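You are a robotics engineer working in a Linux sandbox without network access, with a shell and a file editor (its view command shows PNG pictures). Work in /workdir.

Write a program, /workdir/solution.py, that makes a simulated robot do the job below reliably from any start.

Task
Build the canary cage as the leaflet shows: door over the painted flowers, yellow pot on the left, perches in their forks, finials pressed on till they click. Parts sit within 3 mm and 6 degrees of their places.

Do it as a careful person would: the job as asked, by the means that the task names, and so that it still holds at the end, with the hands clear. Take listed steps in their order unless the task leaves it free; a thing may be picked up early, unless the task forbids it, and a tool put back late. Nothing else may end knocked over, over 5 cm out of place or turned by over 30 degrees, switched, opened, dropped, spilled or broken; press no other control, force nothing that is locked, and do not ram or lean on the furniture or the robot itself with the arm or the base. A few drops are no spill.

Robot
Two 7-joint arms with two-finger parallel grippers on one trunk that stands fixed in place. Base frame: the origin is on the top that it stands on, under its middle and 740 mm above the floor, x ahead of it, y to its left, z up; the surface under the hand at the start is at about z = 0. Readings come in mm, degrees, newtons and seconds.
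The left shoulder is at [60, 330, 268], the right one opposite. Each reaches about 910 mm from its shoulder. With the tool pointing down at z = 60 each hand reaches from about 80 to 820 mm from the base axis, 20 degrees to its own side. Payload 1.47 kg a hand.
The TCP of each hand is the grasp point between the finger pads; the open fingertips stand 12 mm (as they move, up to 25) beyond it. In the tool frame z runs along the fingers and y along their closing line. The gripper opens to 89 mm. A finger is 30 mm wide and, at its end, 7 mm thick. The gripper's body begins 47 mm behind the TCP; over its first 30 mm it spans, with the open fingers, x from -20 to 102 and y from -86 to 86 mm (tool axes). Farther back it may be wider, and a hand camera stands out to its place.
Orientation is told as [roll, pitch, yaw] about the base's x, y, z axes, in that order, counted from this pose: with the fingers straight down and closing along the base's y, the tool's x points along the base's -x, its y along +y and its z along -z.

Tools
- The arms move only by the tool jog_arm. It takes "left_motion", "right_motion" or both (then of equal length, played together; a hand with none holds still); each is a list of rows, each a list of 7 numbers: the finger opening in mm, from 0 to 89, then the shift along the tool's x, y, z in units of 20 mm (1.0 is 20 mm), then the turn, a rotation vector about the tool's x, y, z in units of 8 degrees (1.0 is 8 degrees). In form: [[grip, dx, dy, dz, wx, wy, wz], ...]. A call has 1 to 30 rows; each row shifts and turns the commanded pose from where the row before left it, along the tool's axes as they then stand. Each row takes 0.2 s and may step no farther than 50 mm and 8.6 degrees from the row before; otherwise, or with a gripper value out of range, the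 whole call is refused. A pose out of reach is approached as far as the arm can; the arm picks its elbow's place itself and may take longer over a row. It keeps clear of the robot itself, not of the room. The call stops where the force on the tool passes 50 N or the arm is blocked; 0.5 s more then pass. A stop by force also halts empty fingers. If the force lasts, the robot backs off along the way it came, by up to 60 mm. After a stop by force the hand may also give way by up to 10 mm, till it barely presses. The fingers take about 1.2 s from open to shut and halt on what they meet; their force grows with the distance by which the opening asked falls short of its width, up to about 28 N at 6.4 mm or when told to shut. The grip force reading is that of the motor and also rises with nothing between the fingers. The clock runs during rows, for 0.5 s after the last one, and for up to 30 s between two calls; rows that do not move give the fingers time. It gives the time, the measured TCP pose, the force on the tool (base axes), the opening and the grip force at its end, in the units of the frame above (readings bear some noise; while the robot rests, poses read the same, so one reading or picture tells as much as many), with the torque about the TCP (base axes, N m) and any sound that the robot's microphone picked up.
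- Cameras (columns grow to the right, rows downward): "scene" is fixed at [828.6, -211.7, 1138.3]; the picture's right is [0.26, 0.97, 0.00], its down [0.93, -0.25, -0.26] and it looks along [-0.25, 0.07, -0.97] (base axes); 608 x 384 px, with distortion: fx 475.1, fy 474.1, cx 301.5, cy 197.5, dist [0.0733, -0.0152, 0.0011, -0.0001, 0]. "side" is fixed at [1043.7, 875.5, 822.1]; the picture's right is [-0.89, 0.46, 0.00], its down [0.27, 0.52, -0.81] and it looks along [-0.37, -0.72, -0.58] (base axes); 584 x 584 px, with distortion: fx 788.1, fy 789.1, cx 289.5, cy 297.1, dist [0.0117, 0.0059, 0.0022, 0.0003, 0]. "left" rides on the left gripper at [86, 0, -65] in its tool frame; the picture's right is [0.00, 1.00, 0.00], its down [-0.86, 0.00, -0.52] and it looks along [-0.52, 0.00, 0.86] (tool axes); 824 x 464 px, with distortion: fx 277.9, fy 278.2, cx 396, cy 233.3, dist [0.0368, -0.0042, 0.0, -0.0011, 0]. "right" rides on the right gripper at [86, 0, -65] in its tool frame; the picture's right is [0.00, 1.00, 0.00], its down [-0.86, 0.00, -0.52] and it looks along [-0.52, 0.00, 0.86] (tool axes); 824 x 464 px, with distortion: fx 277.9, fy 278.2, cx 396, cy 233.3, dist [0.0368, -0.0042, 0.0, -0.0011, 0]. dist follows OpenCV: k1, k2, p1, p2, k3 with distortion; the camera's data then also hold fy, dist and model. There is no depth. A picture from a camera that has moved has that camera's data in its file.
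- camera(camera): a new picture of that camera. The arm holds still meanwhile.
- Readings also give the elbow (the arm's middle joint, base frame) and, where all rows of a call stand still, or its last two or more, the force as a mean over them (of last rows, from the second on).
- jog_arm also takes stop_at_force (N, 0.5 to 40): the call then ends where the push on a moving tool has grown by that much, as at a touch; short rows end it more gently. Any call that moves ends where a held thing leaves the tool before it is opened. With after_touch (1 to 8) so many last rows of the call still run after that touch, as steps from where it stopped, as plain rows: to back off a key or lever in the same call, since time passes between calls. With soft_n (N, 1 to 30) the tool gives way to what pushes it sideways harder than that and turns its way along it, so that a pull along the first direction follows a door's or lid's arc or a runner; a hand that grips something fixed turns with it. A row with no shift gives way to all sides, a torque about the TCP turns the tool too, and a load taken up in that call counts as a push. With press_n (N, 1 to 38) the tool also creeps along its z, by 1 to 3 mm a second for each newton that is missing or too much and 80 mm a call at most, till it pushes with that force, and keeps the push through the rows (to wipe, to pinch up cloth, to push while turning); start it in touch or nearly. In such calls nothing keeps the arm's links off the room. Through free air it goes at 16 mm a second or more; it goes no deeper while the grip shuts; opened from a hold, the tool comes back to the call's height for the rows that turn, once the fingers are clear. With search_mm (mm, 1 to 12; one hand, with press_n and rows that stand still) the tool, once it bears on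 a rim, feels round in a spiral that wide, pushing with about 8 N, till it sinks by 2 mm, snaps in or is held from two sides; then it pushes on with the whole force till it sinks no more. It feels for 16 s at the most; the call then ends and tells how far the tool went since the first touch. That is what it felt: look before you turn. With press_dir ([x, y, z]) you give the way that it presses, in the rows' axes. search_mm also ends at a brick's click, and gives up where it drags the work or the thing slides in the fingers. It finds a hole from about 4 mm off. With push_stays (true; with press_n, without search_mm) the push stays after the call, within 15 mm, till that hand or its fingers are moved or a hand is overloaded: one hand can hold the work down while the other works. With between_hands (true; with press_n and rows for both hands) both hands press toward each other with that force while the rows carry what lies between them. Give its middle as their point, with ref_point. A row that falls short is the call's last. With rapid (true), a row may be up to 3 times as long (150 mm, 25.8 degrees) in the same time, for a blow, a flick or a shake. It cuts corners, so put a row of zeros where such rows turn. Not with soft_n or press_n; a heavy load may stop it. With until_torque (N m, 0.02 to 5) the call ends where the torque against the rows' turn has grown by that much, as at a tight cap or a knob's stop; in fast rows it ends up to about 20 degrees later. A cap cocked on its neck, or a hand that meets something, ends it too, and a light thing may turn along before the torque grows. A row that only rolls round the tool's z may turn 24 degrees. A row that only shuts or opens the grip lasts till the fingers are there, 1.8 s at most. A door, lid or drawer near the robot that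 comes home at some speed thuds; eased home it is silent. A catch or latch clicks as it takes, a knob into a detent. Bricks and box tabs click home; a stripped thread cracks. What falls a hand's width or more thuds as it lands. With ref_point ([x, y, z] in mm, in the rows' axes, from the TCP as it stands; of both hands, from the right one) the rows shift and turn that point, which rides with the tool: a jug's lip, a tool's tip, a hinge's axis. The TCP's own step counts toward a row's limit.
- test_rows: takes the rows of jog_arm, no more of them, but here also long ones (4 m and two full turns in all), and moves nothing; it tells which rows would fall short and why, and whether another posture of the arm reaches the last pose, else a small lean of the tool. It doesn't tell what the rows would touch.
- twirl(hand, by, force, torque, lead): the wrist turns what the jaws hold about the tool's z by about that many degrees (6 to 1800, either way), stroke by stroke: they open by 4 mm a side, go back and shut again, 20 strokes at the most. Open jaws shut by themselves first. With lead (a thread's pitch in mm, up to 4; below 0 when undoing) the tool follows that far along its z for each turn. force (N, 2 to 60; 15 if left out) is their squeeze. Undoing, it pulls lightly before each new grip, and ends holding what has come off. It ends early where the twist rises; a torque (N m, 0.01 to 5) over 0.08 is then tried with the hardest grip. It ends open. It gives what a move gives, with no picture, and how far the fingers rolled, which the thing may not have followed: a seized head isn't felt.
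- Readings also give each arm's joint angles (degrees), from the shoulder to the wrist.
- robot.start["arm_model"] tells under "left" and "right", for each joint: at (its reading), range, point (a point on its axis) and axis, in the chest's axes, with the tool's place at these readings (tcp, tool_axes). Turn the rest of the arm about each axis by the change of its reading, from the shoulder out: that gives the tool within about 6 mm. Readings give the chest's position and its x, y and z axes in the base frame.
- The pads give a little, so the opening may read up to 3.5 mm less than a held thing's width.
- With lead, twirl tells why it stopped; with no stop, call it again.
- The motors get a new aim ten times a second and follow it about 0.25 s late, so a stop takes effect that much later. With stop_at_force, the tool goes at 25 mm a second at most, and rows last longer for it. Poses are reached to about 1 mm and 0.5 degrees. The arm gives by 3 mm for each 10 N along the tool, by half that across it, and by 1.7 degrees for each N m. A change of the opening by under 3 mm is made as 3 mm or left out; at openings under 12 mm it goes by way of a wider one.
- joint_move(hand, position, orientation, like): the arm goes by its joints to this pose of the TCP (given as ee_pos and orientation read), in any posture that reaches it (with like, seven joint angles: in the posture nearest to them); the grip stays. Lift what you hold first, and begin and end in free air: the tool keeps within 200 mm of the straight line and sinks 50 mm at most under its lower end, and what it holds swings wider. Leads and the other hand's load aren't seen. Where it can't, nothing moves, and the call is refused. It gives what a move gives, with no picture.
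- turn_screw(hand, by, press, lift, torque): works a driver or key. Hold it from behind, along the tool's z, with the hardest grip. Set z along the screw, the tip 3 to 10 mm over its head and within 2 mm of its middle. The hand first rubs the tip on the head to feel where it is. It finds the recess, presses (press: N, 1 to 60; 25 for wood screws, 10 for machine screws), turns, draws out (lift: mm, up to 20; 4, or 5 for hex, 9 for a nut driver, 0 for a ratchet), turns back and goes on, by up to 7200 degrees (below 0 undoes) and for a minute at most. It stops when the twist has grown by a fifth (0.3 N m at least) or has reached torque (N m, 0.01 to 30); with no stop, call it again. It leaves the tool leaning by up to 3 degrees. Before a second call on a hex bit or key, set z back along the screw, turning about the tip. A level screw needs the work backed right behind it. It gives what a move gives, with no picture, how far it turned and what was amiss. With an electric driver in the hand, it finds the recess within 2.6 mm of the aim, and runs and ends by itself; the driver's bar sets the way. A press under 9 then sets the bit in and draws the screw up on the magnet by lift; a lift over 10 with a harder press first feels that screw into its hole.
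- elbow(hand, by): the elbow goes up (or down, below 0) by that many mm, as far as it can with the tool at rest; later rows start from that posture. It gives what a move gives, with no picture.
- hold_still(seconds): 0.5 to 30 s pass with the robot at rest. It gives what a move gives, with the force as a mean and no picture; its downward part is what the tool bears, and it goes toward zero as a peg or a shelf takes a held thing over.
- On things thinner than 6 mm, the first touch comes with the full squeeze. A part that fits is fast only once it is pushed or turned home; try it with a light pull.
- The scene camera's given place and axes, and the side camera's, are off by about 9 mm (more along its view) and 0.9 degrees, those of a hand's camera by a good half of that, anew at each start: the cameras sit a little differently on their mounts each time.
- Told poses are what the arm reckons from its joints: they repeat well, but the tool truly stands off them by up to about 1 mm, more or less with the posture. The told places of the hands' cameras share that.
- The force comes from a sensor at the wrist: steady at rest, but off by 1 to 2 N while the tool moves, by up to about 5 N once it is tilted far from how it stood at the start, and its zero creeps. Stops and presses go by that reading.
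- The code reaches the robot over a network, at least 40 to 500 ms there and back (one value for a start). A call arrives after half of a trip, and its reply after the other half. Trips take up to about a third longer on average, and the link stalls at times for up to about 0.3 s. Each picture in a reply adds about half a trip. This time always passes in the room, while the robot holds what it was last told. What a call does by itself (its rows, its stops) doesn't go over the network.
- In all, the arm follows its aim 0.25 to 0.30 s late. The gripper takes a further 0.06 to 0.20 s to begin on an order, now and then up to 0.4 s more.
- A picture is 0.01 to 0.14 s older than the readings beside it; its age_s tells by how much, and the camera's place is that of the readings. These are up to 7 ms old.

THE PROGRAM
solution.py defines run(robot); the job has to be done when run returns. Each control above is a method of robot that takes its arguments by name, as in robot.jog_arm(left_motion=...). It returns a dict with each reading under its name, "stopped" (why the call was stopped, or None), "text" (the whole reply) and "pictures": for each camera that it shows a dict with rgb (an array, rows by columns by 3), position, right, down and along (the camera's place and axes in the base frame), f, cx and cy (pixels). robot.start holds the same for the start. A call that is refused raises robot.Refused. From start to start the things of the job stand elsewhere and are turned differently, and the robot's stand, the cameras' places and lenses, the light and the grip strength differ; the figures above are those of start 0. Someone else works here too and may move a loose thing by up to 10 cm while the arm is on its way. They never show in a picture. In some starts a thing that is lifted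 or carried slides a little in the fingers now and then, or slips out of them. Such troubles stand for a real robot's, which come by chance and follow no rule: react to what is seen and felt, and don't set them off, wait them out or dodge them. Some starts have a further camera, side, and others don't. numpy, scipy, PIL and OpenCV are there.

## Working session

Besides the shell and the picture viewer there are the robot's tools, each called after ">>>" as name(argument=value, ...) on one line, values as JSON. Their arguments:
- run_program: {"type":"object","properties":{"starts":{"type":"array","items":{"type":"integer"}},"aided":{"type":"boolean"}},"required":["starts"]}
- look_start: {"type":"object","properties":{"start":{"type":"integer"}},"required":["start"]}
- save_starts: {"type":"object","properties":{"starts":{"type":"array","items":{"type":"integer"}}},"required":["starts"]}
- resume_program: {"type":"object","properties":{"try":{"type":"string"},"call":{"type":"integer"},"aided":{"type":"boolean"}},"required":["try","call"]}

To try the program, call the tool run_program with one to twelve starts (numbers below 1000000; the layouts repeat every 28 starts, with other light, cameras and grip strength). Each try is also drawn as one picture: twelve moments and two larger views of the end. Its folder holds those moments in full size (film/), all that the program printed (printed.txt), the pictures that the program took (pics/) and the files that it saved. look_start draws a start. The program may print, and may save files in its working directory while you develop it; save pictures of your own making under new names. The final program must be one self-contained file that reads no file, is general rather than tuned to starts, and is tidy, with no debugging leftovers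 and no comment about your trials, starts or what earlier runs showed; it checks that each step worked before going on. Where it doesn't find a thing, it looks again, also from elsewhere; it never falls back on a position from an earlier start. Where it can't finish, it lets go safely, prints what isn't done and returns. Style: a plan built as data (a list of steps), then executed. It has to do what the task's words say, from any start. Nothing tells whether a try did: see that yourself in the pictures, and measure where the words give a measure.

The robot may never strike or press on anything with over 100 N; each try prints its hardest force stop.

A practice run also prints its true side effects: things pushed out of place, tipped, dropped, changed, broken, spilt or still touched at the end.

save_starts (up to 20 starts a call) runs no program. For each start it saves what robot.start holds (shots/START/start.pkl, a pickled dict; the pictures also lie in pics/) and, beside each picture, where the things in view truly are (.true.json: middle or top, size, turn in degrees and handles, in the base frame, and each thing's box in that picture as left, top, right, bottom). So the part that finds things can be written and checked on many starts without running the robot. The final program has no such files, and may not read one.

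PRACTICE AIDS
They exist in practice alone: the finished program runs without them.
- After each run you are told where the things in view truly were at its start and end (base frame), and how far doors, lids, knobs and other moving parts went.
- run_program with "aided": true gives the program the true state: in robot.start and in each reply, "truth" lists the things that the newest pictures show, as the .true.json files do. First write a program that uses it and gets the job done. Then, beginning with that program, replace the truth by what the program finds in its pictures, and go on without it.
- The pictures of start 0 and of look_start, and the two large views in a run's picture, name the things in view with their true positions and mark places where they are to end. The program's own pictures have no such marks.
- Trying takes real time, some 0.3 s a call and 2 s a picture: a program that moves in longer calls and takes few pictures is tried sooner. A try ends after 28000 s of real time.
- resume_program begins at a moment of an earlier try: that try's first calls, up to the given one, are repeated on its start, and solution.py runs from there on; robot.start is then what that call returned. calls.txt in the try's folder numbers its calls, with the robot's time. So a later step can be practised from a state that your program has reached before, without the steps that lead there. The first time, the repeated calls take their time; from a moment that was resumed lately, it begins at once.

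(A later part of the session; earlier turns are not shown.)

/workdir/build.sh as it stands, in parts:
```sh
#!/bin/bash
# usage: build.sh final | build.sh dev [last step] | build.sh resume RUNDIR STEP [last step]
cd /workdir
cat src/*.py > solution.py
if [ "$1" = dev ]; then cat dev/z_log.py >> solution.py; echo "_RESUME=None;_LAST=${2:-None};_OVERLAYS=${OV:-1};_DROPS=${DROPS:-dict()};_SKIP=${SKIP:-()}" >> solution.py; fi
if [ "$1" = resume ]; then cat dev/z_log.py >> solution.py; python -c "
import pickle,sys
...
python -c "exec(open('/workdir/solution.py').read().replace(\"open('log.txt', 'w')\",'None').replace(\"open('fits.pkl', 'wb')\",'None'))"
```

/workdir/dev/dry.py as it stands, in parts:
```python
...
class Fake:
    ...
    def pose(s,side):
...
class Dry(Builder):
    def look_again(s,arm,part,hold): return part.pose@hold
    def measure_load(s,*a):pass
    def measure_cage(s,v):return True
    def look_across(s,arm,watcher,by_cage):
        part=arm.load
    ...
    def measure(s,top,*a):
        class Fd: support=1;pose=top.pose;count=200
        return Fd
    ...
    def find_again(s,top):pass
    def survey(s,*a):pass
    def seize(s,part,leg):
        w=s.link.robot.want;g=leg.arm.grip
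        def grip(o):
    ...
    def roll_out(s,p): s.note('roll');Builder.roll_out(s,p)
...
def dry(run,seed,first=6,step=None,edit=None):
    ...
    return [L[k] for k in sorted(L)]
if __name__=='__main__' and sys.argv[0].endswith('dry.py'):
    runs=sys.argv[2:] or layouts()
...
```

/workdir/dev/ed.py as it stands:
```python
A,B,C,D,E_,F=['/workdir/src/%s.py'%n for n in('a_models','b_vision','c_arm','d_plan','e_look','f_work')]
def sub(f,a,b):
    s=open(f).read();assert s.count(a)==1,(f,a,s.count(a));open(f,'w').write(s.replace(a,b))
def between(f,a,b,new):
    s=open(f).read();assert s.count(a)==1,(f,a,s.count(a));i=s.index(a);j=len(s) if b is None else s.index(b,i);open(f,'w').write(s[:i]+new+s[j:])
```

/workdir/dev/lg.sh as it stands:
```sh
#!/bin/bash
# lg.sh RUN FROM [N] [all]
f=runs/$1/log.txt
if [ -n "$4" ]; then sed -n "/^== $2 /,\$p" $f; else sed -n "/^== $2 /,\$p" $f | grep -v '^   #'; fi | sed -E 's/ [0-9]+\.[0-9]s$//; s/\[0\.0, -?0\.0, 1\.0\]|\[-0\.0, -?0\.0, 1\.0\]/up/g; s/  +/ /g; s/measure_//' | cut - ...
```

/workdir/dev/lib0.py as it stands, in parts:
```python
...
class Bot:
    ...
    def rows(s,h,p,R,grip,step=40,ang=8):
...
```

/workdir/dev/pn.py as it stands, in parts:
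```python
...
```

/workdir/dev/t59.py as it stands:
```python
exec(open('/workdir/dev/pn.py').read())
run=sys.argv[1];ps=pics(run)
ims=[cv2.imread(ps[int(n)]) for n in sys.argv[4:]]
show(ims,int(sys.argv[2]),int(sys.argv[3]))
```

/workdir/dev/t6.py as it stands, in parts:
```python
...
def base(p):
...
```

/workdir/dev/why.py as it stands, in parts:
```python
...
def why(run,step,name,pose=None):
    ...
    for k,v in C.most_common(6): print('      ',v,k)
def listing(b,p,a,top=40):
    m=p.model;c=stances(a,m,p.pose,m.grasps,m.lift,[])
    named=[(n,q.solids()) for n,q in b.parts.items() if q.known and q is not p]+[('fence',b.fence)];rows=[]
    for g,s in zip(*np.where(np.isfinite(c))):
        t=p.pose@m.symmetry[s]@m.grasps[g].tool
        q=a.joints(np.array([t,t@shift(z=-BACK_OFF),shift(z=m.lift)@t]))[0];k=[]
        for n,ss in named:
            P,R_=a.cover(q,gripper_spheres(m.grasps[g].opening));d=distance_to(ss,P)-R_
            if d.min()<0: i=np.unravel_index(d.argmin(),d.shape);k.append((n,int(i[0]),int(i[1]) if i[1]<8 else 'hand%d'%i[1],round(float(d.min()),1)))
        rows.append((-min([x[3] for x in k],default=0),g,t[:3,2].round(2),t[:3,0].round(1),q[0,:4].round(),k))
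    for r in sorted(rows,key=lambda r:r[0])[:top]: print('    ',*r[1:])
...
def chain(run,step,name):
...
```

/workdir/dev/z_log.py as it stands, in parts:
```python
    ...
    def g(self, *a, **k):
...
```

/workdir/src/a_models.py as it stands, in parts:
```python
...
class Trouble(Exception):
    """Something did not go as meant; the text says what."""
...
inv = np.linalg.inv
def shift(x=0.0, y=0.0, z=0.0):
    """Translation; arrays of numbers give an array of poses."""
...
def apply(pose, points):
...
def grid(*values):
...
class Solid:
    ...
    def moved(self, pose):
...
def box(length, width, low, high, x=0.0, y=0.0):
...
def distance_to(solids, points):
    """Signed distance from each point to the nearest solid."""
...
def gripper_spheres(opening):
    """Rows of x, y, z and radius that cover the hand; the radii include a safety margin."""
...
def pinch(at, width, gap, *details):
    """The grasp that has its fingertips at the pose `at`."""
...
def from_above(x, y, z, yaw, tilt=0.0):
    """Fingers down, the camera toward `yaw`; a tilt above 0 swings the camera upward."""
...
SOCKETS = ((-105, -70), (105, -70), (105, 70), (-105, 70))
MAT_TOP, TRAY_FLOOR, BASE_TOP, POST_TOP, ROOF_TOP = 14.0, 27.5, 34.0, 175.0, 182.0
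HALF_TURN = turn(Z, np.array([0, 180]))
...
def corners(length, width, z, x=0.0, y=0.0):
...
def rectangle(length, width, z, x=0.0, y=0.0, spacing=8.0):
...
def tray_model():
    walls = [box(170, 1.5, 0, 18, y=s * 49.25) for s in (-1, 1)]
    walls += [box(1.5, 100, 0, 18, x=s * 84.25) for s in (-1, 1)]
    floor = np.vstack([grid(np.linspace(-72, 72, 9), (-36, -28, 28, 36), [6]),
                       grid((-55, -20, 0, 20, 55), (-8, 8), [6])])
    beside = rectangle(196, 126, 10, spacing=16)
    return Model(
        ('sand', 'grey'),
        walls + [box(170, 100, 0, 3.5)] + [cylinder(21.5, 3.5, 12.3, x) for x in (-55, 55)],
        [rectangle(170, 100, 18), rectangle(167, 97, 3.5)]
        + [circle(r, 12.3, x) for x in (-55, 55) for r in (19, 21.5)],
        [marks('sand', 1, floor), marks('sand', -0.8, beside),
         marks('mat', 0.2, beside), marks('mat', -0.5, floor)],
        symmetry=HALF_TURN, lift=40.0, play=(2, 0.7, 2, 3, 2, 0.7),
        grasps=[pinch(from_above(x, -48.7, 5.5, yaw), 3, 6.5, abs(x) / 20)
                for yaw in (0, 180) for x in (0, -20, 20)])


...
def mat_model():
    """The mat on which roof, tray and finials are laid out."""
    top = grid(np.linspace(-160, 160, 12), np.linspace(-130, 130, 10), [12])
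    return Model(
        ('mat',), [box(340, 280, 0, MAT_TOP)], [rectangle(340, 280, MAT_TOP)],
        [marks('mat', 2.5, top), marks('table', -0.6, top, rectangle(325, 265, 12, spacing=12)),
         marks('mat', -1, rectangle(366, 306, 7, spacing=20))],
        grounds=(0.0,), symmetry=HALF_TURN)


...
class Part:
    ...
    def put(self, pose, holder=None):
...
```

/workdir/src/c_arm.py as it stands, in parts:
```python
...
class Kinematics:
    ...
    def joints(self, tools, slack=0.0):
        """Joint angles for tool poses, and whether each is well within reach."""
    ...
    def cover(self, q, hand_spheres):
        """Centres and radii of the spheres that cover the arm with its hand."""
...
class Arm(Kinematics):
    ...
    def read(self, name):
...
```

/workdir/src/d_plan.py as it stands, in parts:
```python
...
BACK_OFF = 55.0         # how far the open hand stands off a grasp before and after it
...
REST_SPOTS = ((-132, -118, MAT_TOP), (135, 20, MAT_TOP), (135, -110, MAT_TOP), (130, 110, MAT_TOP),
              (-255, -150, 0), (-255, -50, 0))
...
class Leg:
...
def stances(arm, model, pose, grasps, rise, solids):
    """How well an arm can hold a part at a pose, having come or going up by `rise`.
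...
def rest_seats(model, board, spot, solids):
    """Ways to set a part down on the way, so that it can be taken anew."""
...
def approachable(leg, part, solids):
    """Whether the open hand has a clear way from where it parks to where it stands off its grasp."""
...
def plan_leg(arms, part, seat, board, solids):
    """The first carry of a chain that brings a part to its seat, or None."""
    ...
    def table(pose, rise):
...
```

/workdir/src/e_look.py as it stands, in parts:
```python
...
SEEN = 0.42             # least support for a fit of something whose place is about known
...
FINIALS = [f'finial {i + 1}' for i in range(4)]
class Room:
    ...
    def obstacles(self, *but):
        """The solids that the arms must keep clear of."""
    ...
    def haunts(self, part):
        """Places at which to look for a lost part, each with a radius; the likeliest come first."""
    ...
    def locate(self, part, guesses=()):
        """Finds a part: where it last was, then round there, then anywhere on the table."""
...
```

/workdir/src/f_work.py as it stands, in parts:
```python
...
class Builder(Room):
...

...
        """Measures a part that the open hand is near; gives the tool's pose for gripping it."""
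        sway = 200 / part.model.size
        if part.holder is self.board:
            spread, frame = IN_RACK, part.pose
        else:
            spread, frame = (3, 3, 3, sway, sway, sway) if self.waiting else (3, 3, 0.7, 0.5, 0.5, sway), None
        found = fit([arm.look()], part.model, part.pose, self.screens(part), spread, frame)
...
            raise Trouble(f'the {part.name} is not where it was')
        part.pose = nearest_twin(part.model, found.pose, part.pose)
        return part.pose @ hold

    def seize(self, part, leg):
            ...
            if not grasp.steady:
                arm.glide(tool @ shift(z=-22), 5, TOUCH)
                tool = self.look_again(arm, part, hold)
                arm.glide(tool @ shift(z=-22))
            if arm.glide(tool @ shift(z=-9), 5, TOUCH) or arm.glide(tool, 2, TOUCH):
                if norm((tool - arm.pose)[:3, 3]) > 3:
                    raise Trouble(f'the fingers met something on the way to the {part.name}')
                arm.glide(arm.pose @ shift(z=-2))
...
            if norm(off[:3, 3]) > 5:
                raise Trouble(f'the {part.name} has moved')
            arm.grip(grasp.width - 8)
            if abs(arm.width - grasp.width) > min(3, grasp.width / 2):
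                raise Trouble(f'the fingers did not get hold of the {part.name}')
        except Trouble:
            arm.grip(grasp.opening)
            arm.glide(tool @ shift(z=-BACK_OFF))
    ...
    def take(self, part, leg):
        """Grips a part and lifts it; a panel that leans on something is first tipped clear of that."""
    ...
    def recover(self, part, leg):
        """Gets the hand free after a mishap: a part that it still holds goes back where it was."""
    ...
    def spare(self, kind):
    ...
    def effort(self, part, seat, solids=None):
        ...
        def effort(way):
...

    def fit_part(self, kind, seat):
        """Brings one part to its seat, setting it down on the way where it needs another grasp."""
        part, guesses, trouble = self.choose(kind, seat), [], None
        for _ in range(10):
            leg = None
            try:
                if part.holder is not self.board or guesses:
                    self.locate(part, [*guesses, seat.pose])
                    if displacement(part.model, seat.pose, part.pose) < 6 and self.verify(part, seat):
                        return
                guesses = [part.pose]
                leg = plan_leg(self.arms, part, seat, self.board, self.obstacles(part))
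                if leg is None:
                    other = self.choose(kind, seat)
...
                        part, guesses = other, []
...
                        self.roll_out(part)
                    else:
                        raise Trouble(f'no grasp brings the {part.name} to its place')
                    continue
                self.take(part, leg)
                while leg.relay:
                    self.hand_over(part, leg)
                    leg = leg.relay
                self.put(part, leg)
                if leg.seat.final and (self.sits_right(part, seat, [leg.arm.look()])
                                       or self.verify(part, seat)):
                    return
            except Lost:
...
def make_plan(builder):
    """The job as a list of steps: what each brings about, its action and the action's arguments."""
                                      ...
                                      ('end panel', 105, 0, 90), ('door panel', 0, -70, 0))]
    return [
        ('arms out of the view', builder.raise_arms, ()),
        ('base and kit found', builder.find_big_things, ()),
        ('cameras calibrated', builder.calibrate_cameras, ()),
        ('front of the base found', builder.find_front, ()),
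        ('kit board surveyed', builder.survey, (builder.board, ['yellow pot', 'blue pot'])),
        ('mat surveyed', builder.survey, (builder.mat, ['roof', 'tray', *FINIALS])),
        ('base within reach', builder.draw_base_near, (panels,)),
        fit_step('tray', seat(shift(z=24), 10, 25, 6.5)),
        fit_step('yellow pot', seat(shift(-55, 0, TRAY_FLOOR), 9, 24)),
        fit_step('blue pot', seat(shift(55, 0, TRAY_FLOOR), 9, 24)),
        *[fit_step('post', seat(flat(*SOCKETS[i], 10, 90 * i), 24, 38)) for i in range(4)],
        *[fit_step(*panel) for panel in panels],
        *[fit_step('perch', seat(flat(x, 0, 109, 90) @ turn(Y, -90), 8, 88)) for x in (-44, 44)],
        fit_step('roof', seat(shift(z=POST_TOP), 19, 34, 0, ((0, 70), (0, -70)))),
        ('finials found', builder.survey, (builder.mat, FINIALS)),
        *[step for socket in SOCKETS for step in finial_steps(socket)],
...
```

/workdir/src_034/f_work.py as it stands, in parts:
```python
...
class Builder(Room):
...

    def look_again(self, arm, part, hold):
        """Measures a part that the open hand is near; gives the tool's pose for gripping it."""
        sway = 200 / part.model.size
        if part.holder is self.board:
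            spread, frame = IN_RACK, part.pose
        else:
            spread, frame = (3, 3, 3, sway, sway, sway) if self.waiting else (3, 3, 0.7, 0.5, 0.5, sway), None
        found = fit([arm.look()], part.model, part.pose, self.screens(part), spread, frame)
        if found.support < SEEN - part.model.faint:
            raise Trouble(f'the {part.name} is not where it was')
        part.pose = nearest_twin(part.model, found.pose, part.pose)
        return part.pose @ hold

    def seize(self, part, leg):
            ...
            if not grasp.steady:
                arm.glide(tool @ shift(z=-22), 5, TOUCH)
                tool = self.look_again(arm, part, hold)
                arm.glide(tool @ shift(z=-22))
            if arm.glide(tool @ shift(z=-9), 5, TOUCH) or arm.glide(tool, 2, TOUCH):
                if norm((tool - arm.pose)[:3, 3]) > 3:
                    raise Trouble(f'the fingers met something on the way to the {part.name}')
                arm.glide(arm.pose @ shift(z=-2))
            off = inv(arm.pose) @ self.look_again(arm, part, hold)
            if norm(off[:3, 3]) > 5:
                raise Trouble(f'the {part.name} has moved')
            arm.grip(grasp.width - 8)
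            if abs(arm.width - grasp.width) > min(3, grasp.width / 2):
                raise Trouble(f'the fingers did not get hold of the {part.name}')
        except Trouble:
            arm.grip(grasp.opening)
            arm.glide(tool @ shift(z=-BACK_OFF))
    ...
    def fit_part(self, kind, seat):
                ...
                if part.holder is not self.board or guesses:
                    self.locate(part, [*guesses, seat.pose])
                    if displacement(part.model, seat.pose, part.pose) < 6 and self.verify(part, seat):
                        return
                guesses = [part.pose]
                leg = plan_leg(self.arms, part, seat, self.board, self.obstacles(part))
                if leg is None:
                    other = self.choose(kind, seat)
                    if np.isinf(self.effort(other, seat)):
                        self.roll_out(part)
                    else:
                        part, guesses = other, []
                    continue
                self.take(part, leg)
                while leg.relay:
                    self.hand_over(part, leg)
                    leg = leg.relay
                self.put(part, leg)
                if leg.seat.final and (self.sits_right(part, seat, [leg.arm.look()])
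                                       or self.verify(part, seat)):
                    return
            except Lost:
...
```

```bash
cd /workdir
cat > /tmp/e1.py <<'E'
exec(open('/workdir/dev/ed.py').read())
sub(F,'''    def look_again(self, arm, part, hold):''','''    def look_again(self, arm, part, hold, least=SEEN):''')
sub(F,'''        if found.support < SEEN - part.model.faint:
            raise Trouble(f'the {part.name} is not where it was')''','''        if found.support < least - part.model.faint:
            raise Trouble(f'the {part.name} is not where it was')''')
sub(F,"off = inv(arm.pose) @ self.look_again(arm, part, hold)","off = inv(arm.pose) @ self.look_again(arm, part, hold, SEEN - 0.06)")
sub(F,'''                    if np.isinf(self.effort(other, seat)):
                        self.roll_out(part)
                    else:
                        part, guesses = other, []
                    continue
''','''                    if np.isfinite(self.effort(other, seat)):
                        part, guesses = other, []
                    elif part.holder is None:
                        self.roll_out(part)
                    else:
                        raise Trouble(f'no grasp brings the {part.name} to its place')
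                    continue
''')
E
python /tmp/e1.py; ./build.sh dev
export OMP_NUM_THREADS=1 OPENBLAS_NUM_THREADS=1
(python dev/dry.py 0 even > /tmp/dry_e.txt 2>&1 &) ; (python dev/dry.py 0 odd > /tmp/dry_o.txt 2>&1 &); sleep 5; ls runs/034_start57 runs/028_start29; W=200 dev/lg.sh 034_start57 6 30
```

```text
runs/028_start29:
calls.txt
film
film.png
fits.pkl
log.txt
ov
pics
printed.txt
solution.py
st

runs/034_start57:
calls.txt
film
film.png
fits.pkl
log.txt
ov
pics
printed.txt
solution.py
st
== 6 base within reach call 85 real 520
 LEG back panel right final c3.3 at[ 28. 0. 145.6] z[0.0, 0.0, -1.0] (260.1 133.0 14.3|-49.4|up)>(528.6 -49.3 34.3|49.3|up)
 LEG end panel 1 left final c3.2 at[-28. 0. 145.6] z[0.0, 0.0, -1.0] (162.9 95.8 14.4|130.6|up)>(543.9 76.0 34.0|139.3|up)
 LEG end panel 2 left final c3.2 at[-28. 0. 145.6] z[0.0, 0.0, -1.0] (199.3 127.0 14.4|130.6|up)>(543.9 76.0 34.0|139.3|up)
 LEG end panel 1 right final c3.1 at[ 0. 0. 145.6] z[0.0, 0.0, -1.0] (162.9 95.8 14.4|-49.4|up)>(407.1 -83.4 34.3|139.3|up)
 LEG end panel 2 right final c3.1 at[ 0. 0. 145.6] z[0.0, 0.0, -1.0] (199.3 127.0 14.4|-49.4|up)>(407.1 -83.4 34.3|139.3|up)
 LEG door panel left final c3.2 at[-28. 0. 145.6] z[0.0, 0.0, -1.0] (301.8 168.8 14.3|130.6|up)>(422.4 41.9 34.0|-130.7|up)
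== 7 tray fitted call 85 real 522
 > locate
 recognise tray pics[88, 91] r49 1.20/0.76/432(726.1 -77.1 13.4|-46.3|up) 1.19/0.77/432(726.1 -76.9 13.5|-46.3|up) 0.71/0.50/207(729.2 -74.7 -0.2|-46.5|[0.01, 0.02, 1.0])
 LEG tray None
 LEG tray None
 !! Trouble no grasp brings the tray to its place
 > locate
 recognise tray pics[94, 97] r49 1.19/0.76/432(726.1 -77.0 13.7|-46.4|up) 1.19/0.76/432(726.1 -77.1 13.7|-46.4|[0.0, 0.01, 1.0]) 1.19/0.76/432(726.1 -77.0 13.8|-46.4|up)
 LEG tray None
 LEG tray None
 !! Trouble no grasp brings the tray to its place
 > locate
 recognise tray pics[100, 103] r49 1.19/0.76/431(726.0 -77.3 13.6|-46.4|[0.0, 0.01, 1.0]) 1.19/0.76/431(726.0 -77.0 13.5|-46.4|up) 1.18/0.76/431(726.0 -77.0 13.7|-46.4|up)
 LEG tray None
 LEG tray None
 !! Trouble no grasp brings the tray to its place
 > locate
 recognise tray pics[106, 109] r49 1.19/0.76/431(726.2 -76.9 13.3|-46.4|up) 1.18/0.76/431(726.2 -76.9 13.5|-46.4|up) 1.18/0.76/431(726.2 -77.0 13.3|-46.4|up)
 LEG tray None
 LEG tray None
 !! Trouble no grasp brings the tray to its place
 > locate
 recognise tray pics[112, 115] r49 1.19/0.76/431(726.2 -77.0 13.8|-46.4|[0.0, 0.01, 1.0]) 1.19/0.76/431(726.1 -77.0 13.8|-46.4|up) 1.19/0.76/431(726.1 -77.1 13.8|-46.4|[0.0, 0.01, 1.0])
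```

View /workdir/shots/1/pics/000_scene.png

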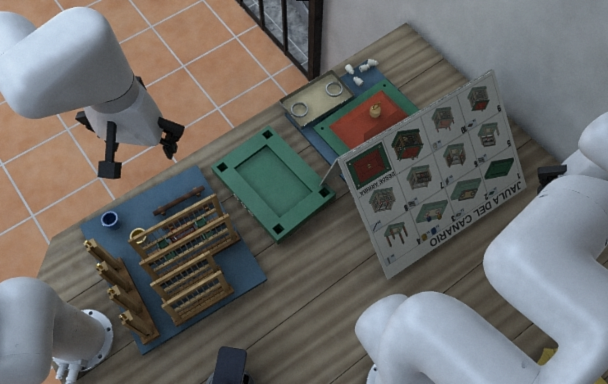

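```bash
cd /workdir; grep -n "survey\|recognise roof" runs/034_start57/log.txt | cut -c1-200 | head; python dev/t59.py 034_start57 420 2 88 91 $(grep "recognise roof" runs/034_start57/log.txt | head -1 | sed 's/.*pics\[\([0-9]*\), \([0-9]*\).*/\1 \2/')
```

```text
57:== 4 kit board surveyed  call 58  real 153
65:  fit survey<<module> board pics[65, 69] sup 0.57 n2243 d[ 0.1  1.4  0.3 -0.   0.   0.2] -> (272.0 195.9 0.3|40.6|[0.0, 0.0, 1.0]) 1.9s 
68:== 5 mat surveyed  call 69  real 241
79:  fit survey<<module> mat pics[76, 79] sup 0.53 n150 d[-0.2 -0.1 -0.1 -0.   0.1  0. ] -> (661.5 -219.4 -0.1|46.4|[0.0, 0.0, 1.0]) 0.1s 
86:  fit survey<<module> mat pics[82, 85] sup 0.55 n185 d[-0.   0.  -0.  -0.1  0.   0. ] -> (661.5 -219.2 -0.0|46.3|[0.0, 0.0, 1.0]) 0.1s 
87:  recognise roof pics[82, 85] r40 1.34/0.95/299(670.9 -225.4 14.4|137.0|[-0.0, 0.0, 1.0]) 0.26/0.00/0(668.3 -218.9 0.0|-41.9|[0.0, 0.0, 1.0]) 0.18/0.00/0(680.5 -226.4 0.1|136.9|[-0.0, 0.0, 1.0]) 0.
```

View /workdir/v/a.png

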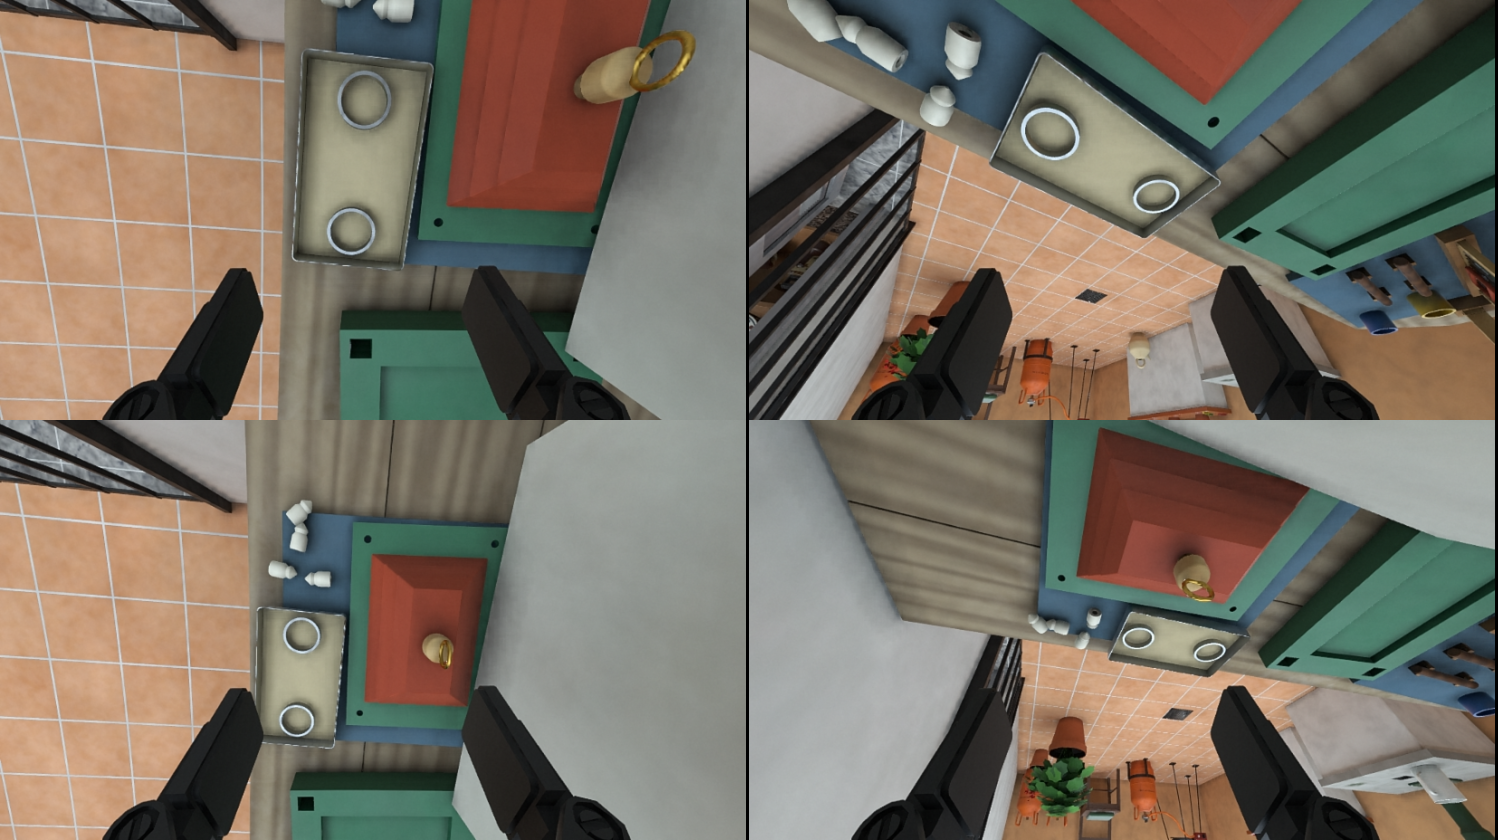

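```bash
cd /workdir; cat > /tmp/e1.py <<'E'
exec(open('/workdir/dev/ed.py').read())
sub(A,'''                for yaw in (0, 180) for x in (0, -20, 20)])
''','''                for yaw in (0, 180) for x in (0, -20, 20)],
        makeshifts=[pinch(from_above(x, -48.7, z + abs(tilt) / 4, yaw, tilt), 3, 4,
                          abs(x) / 20 + z / 2 + abs(tilt) / 10, True, 1.0)
                    for x, z, yaw, tilt in grid((0, -20, 20), (5.5, 8.5), (0, 180), (0, -12, 12))])
''')
E
python /tmp/e1.py; ./build.sh dev; cat > /tmp/t.py <<'E'
exec(open('/workdir/dev/why.py').read())
chain('034_start57',7,'tray')
E
python /tmp/t.py; cat /tmp/dry_e.txt /tmp/dry_o.txt
```

```text
034_start57 (725 -77 22|[0.0, 0.0, 1.0])
   right 8.1 w 3 11 [-0. -0. -1.] gap [-0.18] [475.  -4.  24.] [-0.  0.  1.] 0.2s
Traceback (most recent call last):
  File "/workdir/dev/dry.py", line 95, in <module>
    for run in runs: dry(run,int(sys.argv[1]))
                     ~~~^^^^^^^^^^^^^^^^^^^^^^
  File "/workdir/dev/dry.py", line 77, in dry
    try: act(*args)
         ~~~^^^^^^^
  File "<string>", line 2404, in fit_part
  File "<string>", line 2087, in take
  File "/workdir/dev/dry.py", line 52, in seize
    try:Builder.seize(s,part,leg)
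        ~~~~~~~~~~~~~^^^^^^^^^^^^
  File "<string>", line 2071, in seize
TypeError: Dry.look_again() takes 4 positional arguments but 5 were given
Traceback (most recent call last):
  File "/workdir/dev/dry.py", line 95, in <module>
    for run in runs: dry(run,int(sys.argv[1]))
                     ~~~^^^^^^^^^^^^^^^^^^^^^^
  File "/workdir/dev/dry.py", line 77, in dry
    try: act(*args)
         ~~~^^^^^^^
  File "<string>", line 2404, in fit_part
  File "<string>", line 2087, in take
  File "/workdir/dev/dry.py", line 52, in seize
    try:Builder.seize(s,part,leg)
        ~~~~~~~~~~~~~^^^^^^^^^^^^
  File "<string>", line 2071, in seize
TypeError: Dry.look_again() takes 4 positional arguments but 5 were given
```

```bash
cd /workdir; sed -i 's/def look_again(s,arm,part,hold): return/def look_again(s,arm,part,hold,*a): return/' dev/dry.py
export OMP_NUM_THREADS=1 OPENBLAS_NUM_THREADS=1
python dev/dry.py 0 even > /tmp/dry_e.txt 2>&1 &
python dev/dry.py 0 odd > /tmp/dry_o.txt 2>&1 &
sleep 560; cat /tmp/dry_e.txt /tmp/dry_o.txt
```

```text
034_start56 L0 0  9:l18,l12,l 495calls 43s
034_start58 L2 0  28:r12,r8 496calls 52s
028_start32 L4 0  448calls 33s
034_start62 L6 0  26:r12,l8 28:r12,r7 518calls 62s
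034_start64 L8 0  26:r12,r7 28:r12,r7 530calls 61s
028_start38 L10 0  26:r12,r7 28:r13,l8 523calls 73s
034_start68 L12 0  24:r12,r7 26:r17,r13,r 28:r14,r7 612calls 90s
034_start70 L14 0  26:r13,l7 28:r12,r7 525calls 62s
034_start72 L16 0  26:r13,r 477calls 57s
034_start57 L1 0  12:FAIL[!fit_part<dry<<module> !fit_part<dry<<module> !fit_part<dry<<module> !fit_part<dry<<module> !fit_part<dry<<module>] 22:r13,l7 26:r20,l13,r 28:r15,l8 629calls 113s
028_start31 L3 0  28:r13,r8 503calls 52s
028_start61 L5 0  9:l11,l7 28:r12,r7 513calls 66s
034_start63 L7 0  447calls 31s
028_start37 L9 0  9:l18,l12,l7 28:r12,r8 562calls 76s
034_start67 L11 0  24:r12,r8 28:r12,r7 520calls 65s
034_start69 L13 0  24:r12,r8 26:r12,l8 28:r16,r7 561calls 82s
028_start43 L15 0  26:r12,l8 28:r12,r7 540calls 72s
```

```bash
cd /workdir; W=170 dev/lg.sh 034_start73 5 14; W=170 dev/lg.sh 034_start73 7 40 all
```

```text
== 5 mat surveyed call 65 real 239
 fit find_mat<run mat pics[71, 74] sup 0.66 n252 d[ 1.1 5.2 0.4 -0.1 0.1 -0.3] -> (565.0 -479.5 0.4|-175.6|up) 0.1s 
 fit find_mat<run mat pics[71, 74] sup 0.63 n139 d[-3. 6.1 -0. 0.1 0. -0.4] -> (411.3 -490.9 -0.0|-175.7|up) 0.1s 
 fit find_mat<run mat pics[71, 74] sup 0.37 n238 d[-1.3 -6.7 -0.1 0.1 -0.1 0.8] -> (626.9 -474.6 -0.1|-175.7|up) 0.1s 
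 fit find_mat<run mat pics[71, 74] sup 0.66 n252 d[-4. 2.7 0.4 -0.1 0.1 -0.4] -> (565.0 -479.5 0.4|-175.6|up) 0.1s 
 fit survey<<module> mat pics[71, 74] sup 0.67 n252 d[ 0. 0. 0.4 -0.1 0.1 -0. ] -> (565.0 -479.5 0.4|-175.6|up) 0.1s 
 recognise roof pics[71, 74] r40 1.17/0.75/328(493.6 -485.3 14.6|-85.6|up) 0.27/0.00/0(485.5 -476.4 0.0|93.4|up) 0.18/0.00/0(489.1 -490.8 0.3|94.7|up)
 recognise tray pics[71, 74] r260 1.20/0.75/412(669.4 -422.8 13.8|94.4|[0.01, 0.0, 1.0]) 0.60/0.42/414(666.9 -431.7 27.1|-85.7|[0.0, -0.01, 1.0]) 0.51/0.40/414(668.3 -434
 recognise finial pics[71, 74] r260 1.10/0.80/66(651.2 -547.6 14.2|0.2|up) 1.01/0.74/112(741.7 -551.0 23.1|108.0|[-0.31, 0.95, -0.0]) 0.98/0.71/107(699.9 -618.9 9.0|8.7|[
 recognise finial pics[71, 74] r260 1.01/0.74/113(741.6 -551.1 23.2|107.8|[-0.31, 0.95, -0.0]) 0.98/0.71/107(699.9 -618.9 9.0|8.8|[-0.99, -0.15, 0.0]) 0.85/0.57/103(780.5
 recognise finial pics[71, 74] r260 0.98/0.71/107(700.0 -618.9 9.0|8.8|[-0.99, -0.15, 0.0]) 0.85/0.57/104(780.4 -556.8 9.1|62.1|[-0.47, -0.88, 0.0]) 0.70/0.43/62(691.6 -6
 recognise finial pics[71, 74] r260 0.85/0.58/103(780.4 -556.8 9.1|62.1|[-0.47, -0.88, 0.0]) 0.80/0.59/103(780.6 -557.2 8.4|51.0|[-0.49, -0.87, 0.08]) 0.80/0.60/103(780.4
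== 6 base within reach call 74 real 504
 LEG back panel right final c3.3 at[-28. 0. 145.6] z[0.0, 0.0, -1.0] (533.9 96.7 15.0|-88.9|[0.0, 0.01, 1.0])>(587.8 -162.0 33.8|96.0|up)
== 7 tray fitted call 74 real 505
 > locate
 #75 t176 joi r [ 660.7 -372.5 154.9] w88.8 F[-0.5 0.5 -0.1] j3=-2 
 #78 t179 joi r [ 664.1 -453.5 160.7] w88.8 F[ 0.4 0.1 -0.1] j3=1 
 recognise tray pics[77, 80] r49 1.20/0.77/438(670.1 -423.2 13.8|94.4|up) 1.20/0.77/438(670.1 -423.2 13.8|94.4|up) -0.21/0.10/76(515.8 -169.0 24.1|-82.3|[0.01, -0.0, 1.0]
 LEG tray right final c4.0 at[ 0. -48.7 29.9] z[0.0, 0.0, -1.0] (670.1 -423.2 13.8|-85.6|up)>(518.2 -169.3 24.1|96.0|up)
 > take
 #81 t183 jog r3 [ 664. -453.7 160.7] w16.0 F[0.2 0.2 0.2] j3=1 
 #82 t184 joi r [ 621.2 -427.3 98.7] w16.0 F[0.3 0.3 0.3] j3=-2 
 fit look_again<seize tray pics[84] sup 0.69 n191 d[-0.2 0.6 0.5 0.2 -0.4 0.1] -> (670.0 -422.6 14.4|94.5|[-0.01, -0.0, 1.0]) 0.2s 
 #85 t187 jog r1 [ 620.2 -426.9 98.6] w16.0 F[0.5 0.1 0. ] j3=-2 
 #86 t189 jog r10 [ 620.5 -426.2 52.8] w16.0 F[0.2 0.3 0.3] j3=-0 {'stop_at_force': 6.0} 
 #87 t191 jog r5 [ 621.6 -426.5 43.9] w16.0 F[0.2 0.5 0.1] j3=-0 {'stop_at_force': 6.0} 
 fit look_again<seize tray pics[89] sup 0.63 n159 d[ 0.2 0.1 0.7 -0.1 -0.2 0. ] -> (670.2 -422.5 15.1|94.5|[-0.01, -0.0, 1.0]) 0.1s 
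 #90 t194 jog r3 [ 621.5 -426.5 43.9] w2.9 F[-0.1 0.6 0.1] j3=-0 ['heard: thud, thud, thud']
 #91 t196 jog r6 [ 620.8 -426.9 84. ] w2.9 F[ 0.3 0.4 -1.5] j3=-0 ['heard: thud']
 > put
 > aim
 #92 t197 jog r2 [ 620.1 -427.2 124.6] w2.9 F[ 0.3 0.3 -0.9] j3=-1 
 #93 t199 joi r [ 609.6 -289.2 124.1] w2.9 F[ 0.2 0.6 -1. ] j3=0 
 #94 t202 joi r [ 567.1 -163.9 124. ] w2.9 F[ 0.2 0.4 -0.7] j3=1 
 #95 t202 jog r1 [ 567.1 -164.1 108.2] w2.9 F[ 0.5 0. -1. ] j3=1 
 #96 t204 jog r6 [ 566.6 -163.6 78.1] w2.9 F[ 0.5 0.5 -1.1] j3=1 {'stop_at_force': 4.5} 
 fit load1<seen tray pics[98] sup 0.60 n151 d[-0.1 0.4 0. 0.1 0.1 -0.3] -> (518.6 -168.9 49.4|96.2|[0.01, -0.0, 1.0]) 0.2s 
 fit load2<seen tray pics[98] sup 0.60 n151 d[-0. 0.4 0. 0.1 0.1 -0.3] -> (518.6 -168.9 49.4|96.2|[0.01, -0.0, 1.0]) 0.2s 
 fit load8<seen tray pics[98] sup 0.59 n151 d[-0. 0.4 0. 0.1 0.1 -0.3] -> (518.6 -168.9 49.4|96.2|[0.01, -0.0, 1.0]) 0.2s 
 fit cage<aim base pics[98] sup 0.90 n39 d[ 1.1 -0.8 0.3 0.1 -0. -0.6] -> (519.1 -170.1 0.3|-84.6|up) 0.1s 
 #99 t207 jog r1 [ 566.8 -163.6 78.5] w2.9 F[ 0.6 0.5 -1.1] j3=1 {'stop_at_force': 4.5} 
 < aim True
 > lower
 #100 t208 jog r3 [ 566.6 -164.2 66.8] w2.9 F[ 0.1 0.5 -1.4] j3=1 {'stop_at_force': 6.0} 
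 #101 t210 jog r8 [ 566.8 -163.9 63.3] w2.9 F[ 0.1 0.5 -0.4] j3=2 {'stop_at_force': 3.0} stopped in row 6 (right hand): the force on the tool changed by as much as was as
 #102 t211 jog r1 [ 564.6 -164.8 67.4] w2.9 F[ 0.3 0.2 -1.3] j3=1 {'stop_at_force': 6.0} 
 #103 t212 jog r8 [ 564.6 -163.8 63.8] w2.9 F[0.3 0.2 0.2] j3=1 {'stop_at_force': 3.0} stopped in row 6 (right hand): the force on the tool changed by as much as was aske
 #104 t213 jog r1 [ 567.3 -164.9 67.4] w2.9 F[-0.1 0.5 -1.1] j3=1 {'stop_at_force': 6.0} 
 #105 t215 jog r8 [ 568.1 -164.5 64. ] w2.9 F[0.2 0. 0.8] j3=1 {'stop_at_force': 3.0} stopped in row 6 (right hand): the force on the tool changed by as much as was asked
 #106 t216 jog r1 [ 565.2 -162.4 67.4] w2.9 F[-0.4 0.1 -0.9] j3=2 {'stop_at_force': 6.0} 
 #107 t218 jog r8 [ 566.1 -162.8 63.3] w2.9 F[ 1.2 0.7 -0.6] j3=2 {'stop_at_force': 3.0} stopped in row 7 (right hand): the force on the tool changed by as much as was as
 #108 t219 jog r1 [ 565.6 -165.4 67.2] w2.9 F[ 0.2 0.2 -1. ] j3=2 {'stop_at_force': 6.0} 
 #109 t220 jog r8 [ 566.4 -165.2 62.8] w2.9 F[ 0.6 -0.2 -0.1] j3=2 {'stop_at_force': 3.0} stopped in row 6 (right hand): the force on the tool changed by as much as was a
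```

```bash
cd /workdir; python dev/t59.py 034_start73 420 2 71 80 84 89; cat /tmp/dry_e.txt /tmp/dry_o.txt | grep -E "L(1[7-9]|2[0-9]) "
```

```text
(no output)
```

View /workdir/v/a.png

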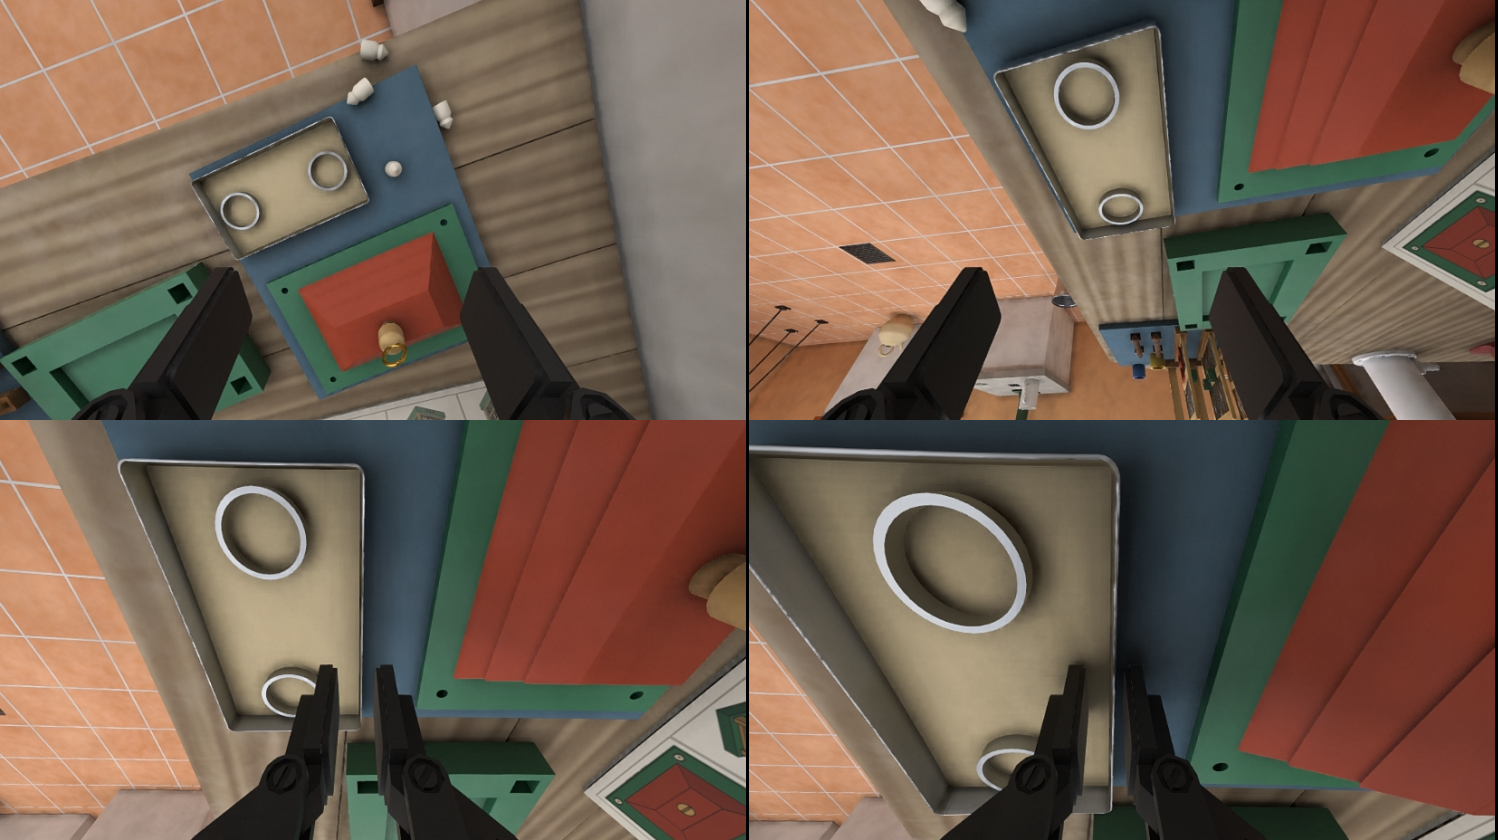

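```bash
sleep 200; cat /tmp/dry_e.txt /tmp/dry_o.txt | grep -E "L(1[7-9]|2[0-9]) |Error|line"; pgrep -f dry.py
```

```text
028_start46 L18 0  26:r12,l8 28:r12,r7 534calls 69s
026_start20 L20 0  22:r12,r8 24:r12,r8 26:r12,r7 28:r12,r7 605calls 100s
028_start50 L22 0  9:l18,l12,l7 26:r12,r7 28:r14,r8 593calls 88s
034_start73 L17 0  26:r14,r7 28:r17,l7 538calls 86s
028_start47 L19 0  9:l12,l7 26:r12,r8 28:r14,l8 546calls 85s
028_start49 L21 0  26:r12,r8 28:r16,r8 545calls 72s
14862
14863
```

```bash
cd /workdir; cat /tmp/dry_e.txt /tmp/dry_o.txt | grep -E "L(2[3-9]) |Error|line"; cat > /tmp/e1.py <<'E'
exec(open('/workdir/dev/ed.py').read())
sub(F,'''    def fit_part(self, kind, seat):''','''    def secure(self, names):
        """Sets aside what lies on the brink of the mat, from where a jog could send it off the table."""
        for part in (self.parts[name] for name in names):
            inside = -distance_to([box(*MAT_SIZE, -99, 99).moved(self.mat.pose)], part.middle)
            if inside < 7 and part.bottom > MAT_TOP - 4:
                self.locate(part)
                solids = self.obstacles(part)
                stops = [stop for spot in REST_SPOTS for stop in rest_seats(part.model, self.board, spot, solids)]
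                leg = stops and plan_leg(self.arms, part, stops[0], self.board, solids)
                if leg:
                    try:
                        self.take(part, leg)
                        self.put(part, leg)
                    except Trouble:
                        self.recover(part, leg)
                    self.locate(part)

    def fit_part(self, kind, seat):''')
sub(F,'''        ('base within reach', builder.draw_base_near, (panels,)),
''','''        ('loose finials made safe', builder.secure, (FINIALS,)),
        ('base within reach', builder.draw_base_near, (panels,)),
''')
sub(A,"MAT_TOP, TRAY_FLOOR,","MAT_SIZE = 340, 280\nMAT_TOP, TRAY_FLOOR,")
sub(A,"[box(340, 280, 0, MAT_TOP)], [rectangle(340, 280, MAT_TOP)]","[box(*MAT_SIZE, 0, MAT_TOP)], [rectangle(*MAT_SIZE, MAT_TOP)]")
E
cat > /tmp/t.py <<'E'
import sys;sys.argv=['x']
exec(open('/workdir/dev/dry.py').read())
b=dry('034_start57',0,step=12)
seat=make_plan(b)[12][2][1];print(seat.pose[:3,3])
for p in b.spare('post'):
    m=p.model;S=b.obstacles(p);print(p.name,p.middle)
    for a in b.arms:
        for nm,ss in (('solids',S),('free',[])):
            here=stances(a,m,p.pose,m.grasps,m.lift,ss);home=stances(a,m,seat.pose,m.grasps,seat.hover,ss)
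            home[[not g.steady for g in m.grasps]]=np.inf
            print('  ',a.side,nm,'here',np.isfinite(here.min(1)).sum(),here.min().round(1),'home',np.isfinite(home.min(1)).sum(),home.min().round(1),'both',np.isfinite(here.min(1)+home.min(1)).sum())
    a=b.arms[0];g=[g for g in m.grasps if g.steady]
    q,ok=a.joints(p.pose@np.array([x.tool for x in g]));print(np.c_[q,ok].round()[2::5])
E
python /tmp/t.py
```

```text
024_start25 L25 0  26:r12,r7 28:r13,r8 549calls 75s
028_start55 L27 0  461calls 50s
  File "/workdir/dev/dry.py", line 95, in <module>
  File "/workdir/dev/dry.py", line 77, in dry
  File "<string>", line 2393, in fit_part
  File "<string>", line 1967, in locate
  File "<string>", line 1956, in haunts
  File "<string>", line 1770, in scene
  File "<string>", line 1258, in picture
AttributeError: 'Fake' object has no attribute 'camera'
034_start57 L1 0  119calls 8s
[ 460.2 -129.    10.5]
post 1 [214.3 301.8 109.8]
   left solids here 7 0.6 home 0 inf both 0
   left free here 12 0.6 home 14 0.0 both 2
   right solids here 11 0.1 home 0 inf both 0
   right free here 30 0.1 home 20 0.0 both 12
[[ -10.  -75.   -0.  172.   -0.   82. -141.    0.]
 [ -10.  -75.   -0.  172.   -0.   82.  129.    0.]
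 [ -10.  -75.   -0.  172.   -0.   82.   39.    0.]
 [ -10.  -75.   -0.  172.   -0.   82.  -51.    0.]]
post 3 [130.8 230.3 109.9]
   left solids here 3 0.6 home 0 inf both 0
   left free here 13 0.6 home 14 0.0 both 1
   right solids here 18 0.0 home 0 inf both 0
   right free here 34 0.0 home 20 0.0 both 16
[[-54. -88.  -0. 175.  -0.  93. 175.   0.]
 [-54. -88.  -0. 175.  -0.  93.  85.   0.]
 [-54. -88.  -0. 175.  -0.  93.  -5.   0.]
 [-54. -88.  -0. 175.  -0.  93. -95.   0.]]
```

```bash
cd /workdir; cat >> dev/dry.py <<'E'
def listing(b,p,a,pose,rise,top=6,steady=True):
    m=p.model;c=stances(a,m,pose,m.grasps,rise,[])
    named=[(n,q.solids()) for n,q in b.parts.items() if q.known and q is not p]+[('fence',b.fence)];rows=[]
    for g,s in zip(*np.where(np.isfinite(c))):
        if steady and not m.grasps[g].steady: continue
        t=pose@m.symmetry[s]@m.grasps[g].tool
        q=a.joints(np.array([t,t@shift(z=-BACK_OFF),shift(z=rise)@t]))[0];k=[]
        for n,ss in named:
            P,R_=a.cover(q,gripper_spheres(m.grasps[g].opening));d=distance_to(ss,P)-R_
            if d.min()<0: i=np.unravel_index(d.argmin(),d.shape);k.append((n,int(i[0]),int(i[1]) if i[1]<8 else 'hand%d'%i[1],round(float(d.min()),1)))
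        rows.append((-min([x[3] for x in k],default=0),g,t[:3,2].round(2),t[:3,0].round(1),q[0,:4].round(),k))
    for r in sorted(rows,key=lambda r:r[0])[:top]: print('    ',*r[1:])
E
python - <<'E'
s=open('/workdir/dev/dry.py').read()
i=s.index("if __name__=='__main__'");j=s.index('def listing')
s=s[:i]+s[j:]+s[i:j]
s=s.replace("        return True\n    def measure(s,top","        return part.known\n    def measure(s,top").replace("    def survey(s,*a):pass","    def survey(s,*a):pass\n    def haunts(s,part):\n        if part.known: yield part.middle,max(15,part.model.size/4)")
open('/workdir/dev/dry.py','w').write(s)
E
cat > /tmp/t.py <<'E'
import sys;sys.argv=['x']
exec(open('/workdir/dev/dry.py').read())
b=dry('034_start57',0,step=12)
seat=make_plan(b)[12][2][1];p=b.spare('post')[0]
for a in b.arms: listing(b,p,a,seat.pose,seat.hover)
lf=b.parts['leaflet']
for s in lf.solids(): print(apply(s.pose,grid(*[(-h,h) for h in s.half])).round().tolist())
print(apply(b.base.pose,corners(250,180,0)).round().tolist())
print(apply(b.parts['roof'].pose,corners(244,174,0)).round().tolist())
E
python /tmp/t.py
```

```text
034_start57 L1 0  119calls 8s
     0 [-0.3 -0.4 -0.9] [ 0.6  0.7 -0.5] [-38.  30.  -0.  89.] [('leaflet', 0, 'hand9', -8.1)]
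     14 [-0.3 -0.4 -0.9] [-0.6 -0.7  0.5] [-38.  30.  -0.  89.] [('leaflet', 0, 'hand32', -8.1)]
     19 [ 0.4 -0.3 -0.9] [ 0.7 -0.6  0.5] [-49.  13.  -0. 122.] [('leaflet', 2, 'hand10', -10.4)]
     1 [-0.2 -0.2 -1. ] [ 0.6  0.7 -0.3] [-43.  28.  -0.  88.] [('leaflet', 0, 'hand12', -10.6)]
     13 [-0.2 -0.2 -1. ] [-0.6 -0.7  0.3] [-43.  28.  -0.  88.] [('leaflet', 0, 'hand40', -10.6)]
     5 [ 0.4 -0.3 -0.9] [-0.7  0.6 -0.5] [-49.  13.  -0. 122.] [('leaflet', 2, 'hand31', -10.4), ('post 4', 0, 'hand52', -10.8)]
     0 [-0.3 -0.4 -0.9] [ 0.6  0.7 -0.5] [32. 24.  0. 94.] [('leaflet', 0, 'hand9', -8.1)]
     14 [-0.3 -0.4 -0.9] [-0.6 -0.7  0.5] [32. 24.  0. 94.] [('leaflet', 0, 'hand32', -8.1)]
     19 [ 0.4 -0.3 -0.9] [ 0.7 -0.6  0.5] [ 40.  -3.   0. 134.] [('leaflet', 2, 'hand10', -10.4)]
     1 [-0.2 -0.2 -1. ] [ 0.6  0.7 -0.3] [ 29.  10.   0. 111.] [('leaflet', 0, 'hand12', -10.6)]
     13 [-0.2 -0.2 -1. ] [-0.6 -0.7  0.3] [ 29.  10.   0. 111.] [('leaflet', 0, 'hand40', -10.6)]
     5 [ 0.4 -0.3 -0.9] [-0.7  0.6 -0.5] [ 40.  -3.   0. 134.] [('leaflet', 2, 'hand31', -10.4), ('post 4', 0, 'hand52', -10.8)]
[[739.0, -457.0, 194.0], [731.0, -464.0, 206.0], [564.0, -609.0, -11.0], [556.0, -616.0, 1.0], [455.0, -133.0, 195.0], [447.0, -140.0, 207.0], [281.0, -286.0, -10.0], [273.0, -293.0, 2.0]]
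[[736.0, -459.0, 207.0], [728.0, -466.0, 205.0], [769.0, -430.0, 12.0], [761.0, -436.0, 10.0], [452.0, -136.0, 208.0], [445.0, -142.0, 206.0], [485.0, -107.0, 13.0], [478.0, -113.0, 10.0]]
[[489.0, 150.0, -0.0], [326.0, -40.0, 0.0], [462.0, -157.0, 1.0], [625.0, 32.0, 0.0]]
[[819.0, -245.0, 15.0], [641.0, -79.0, 14.0], [522.0, -206.0, 14.0], [701.0, -372.0, 15.0]]
```

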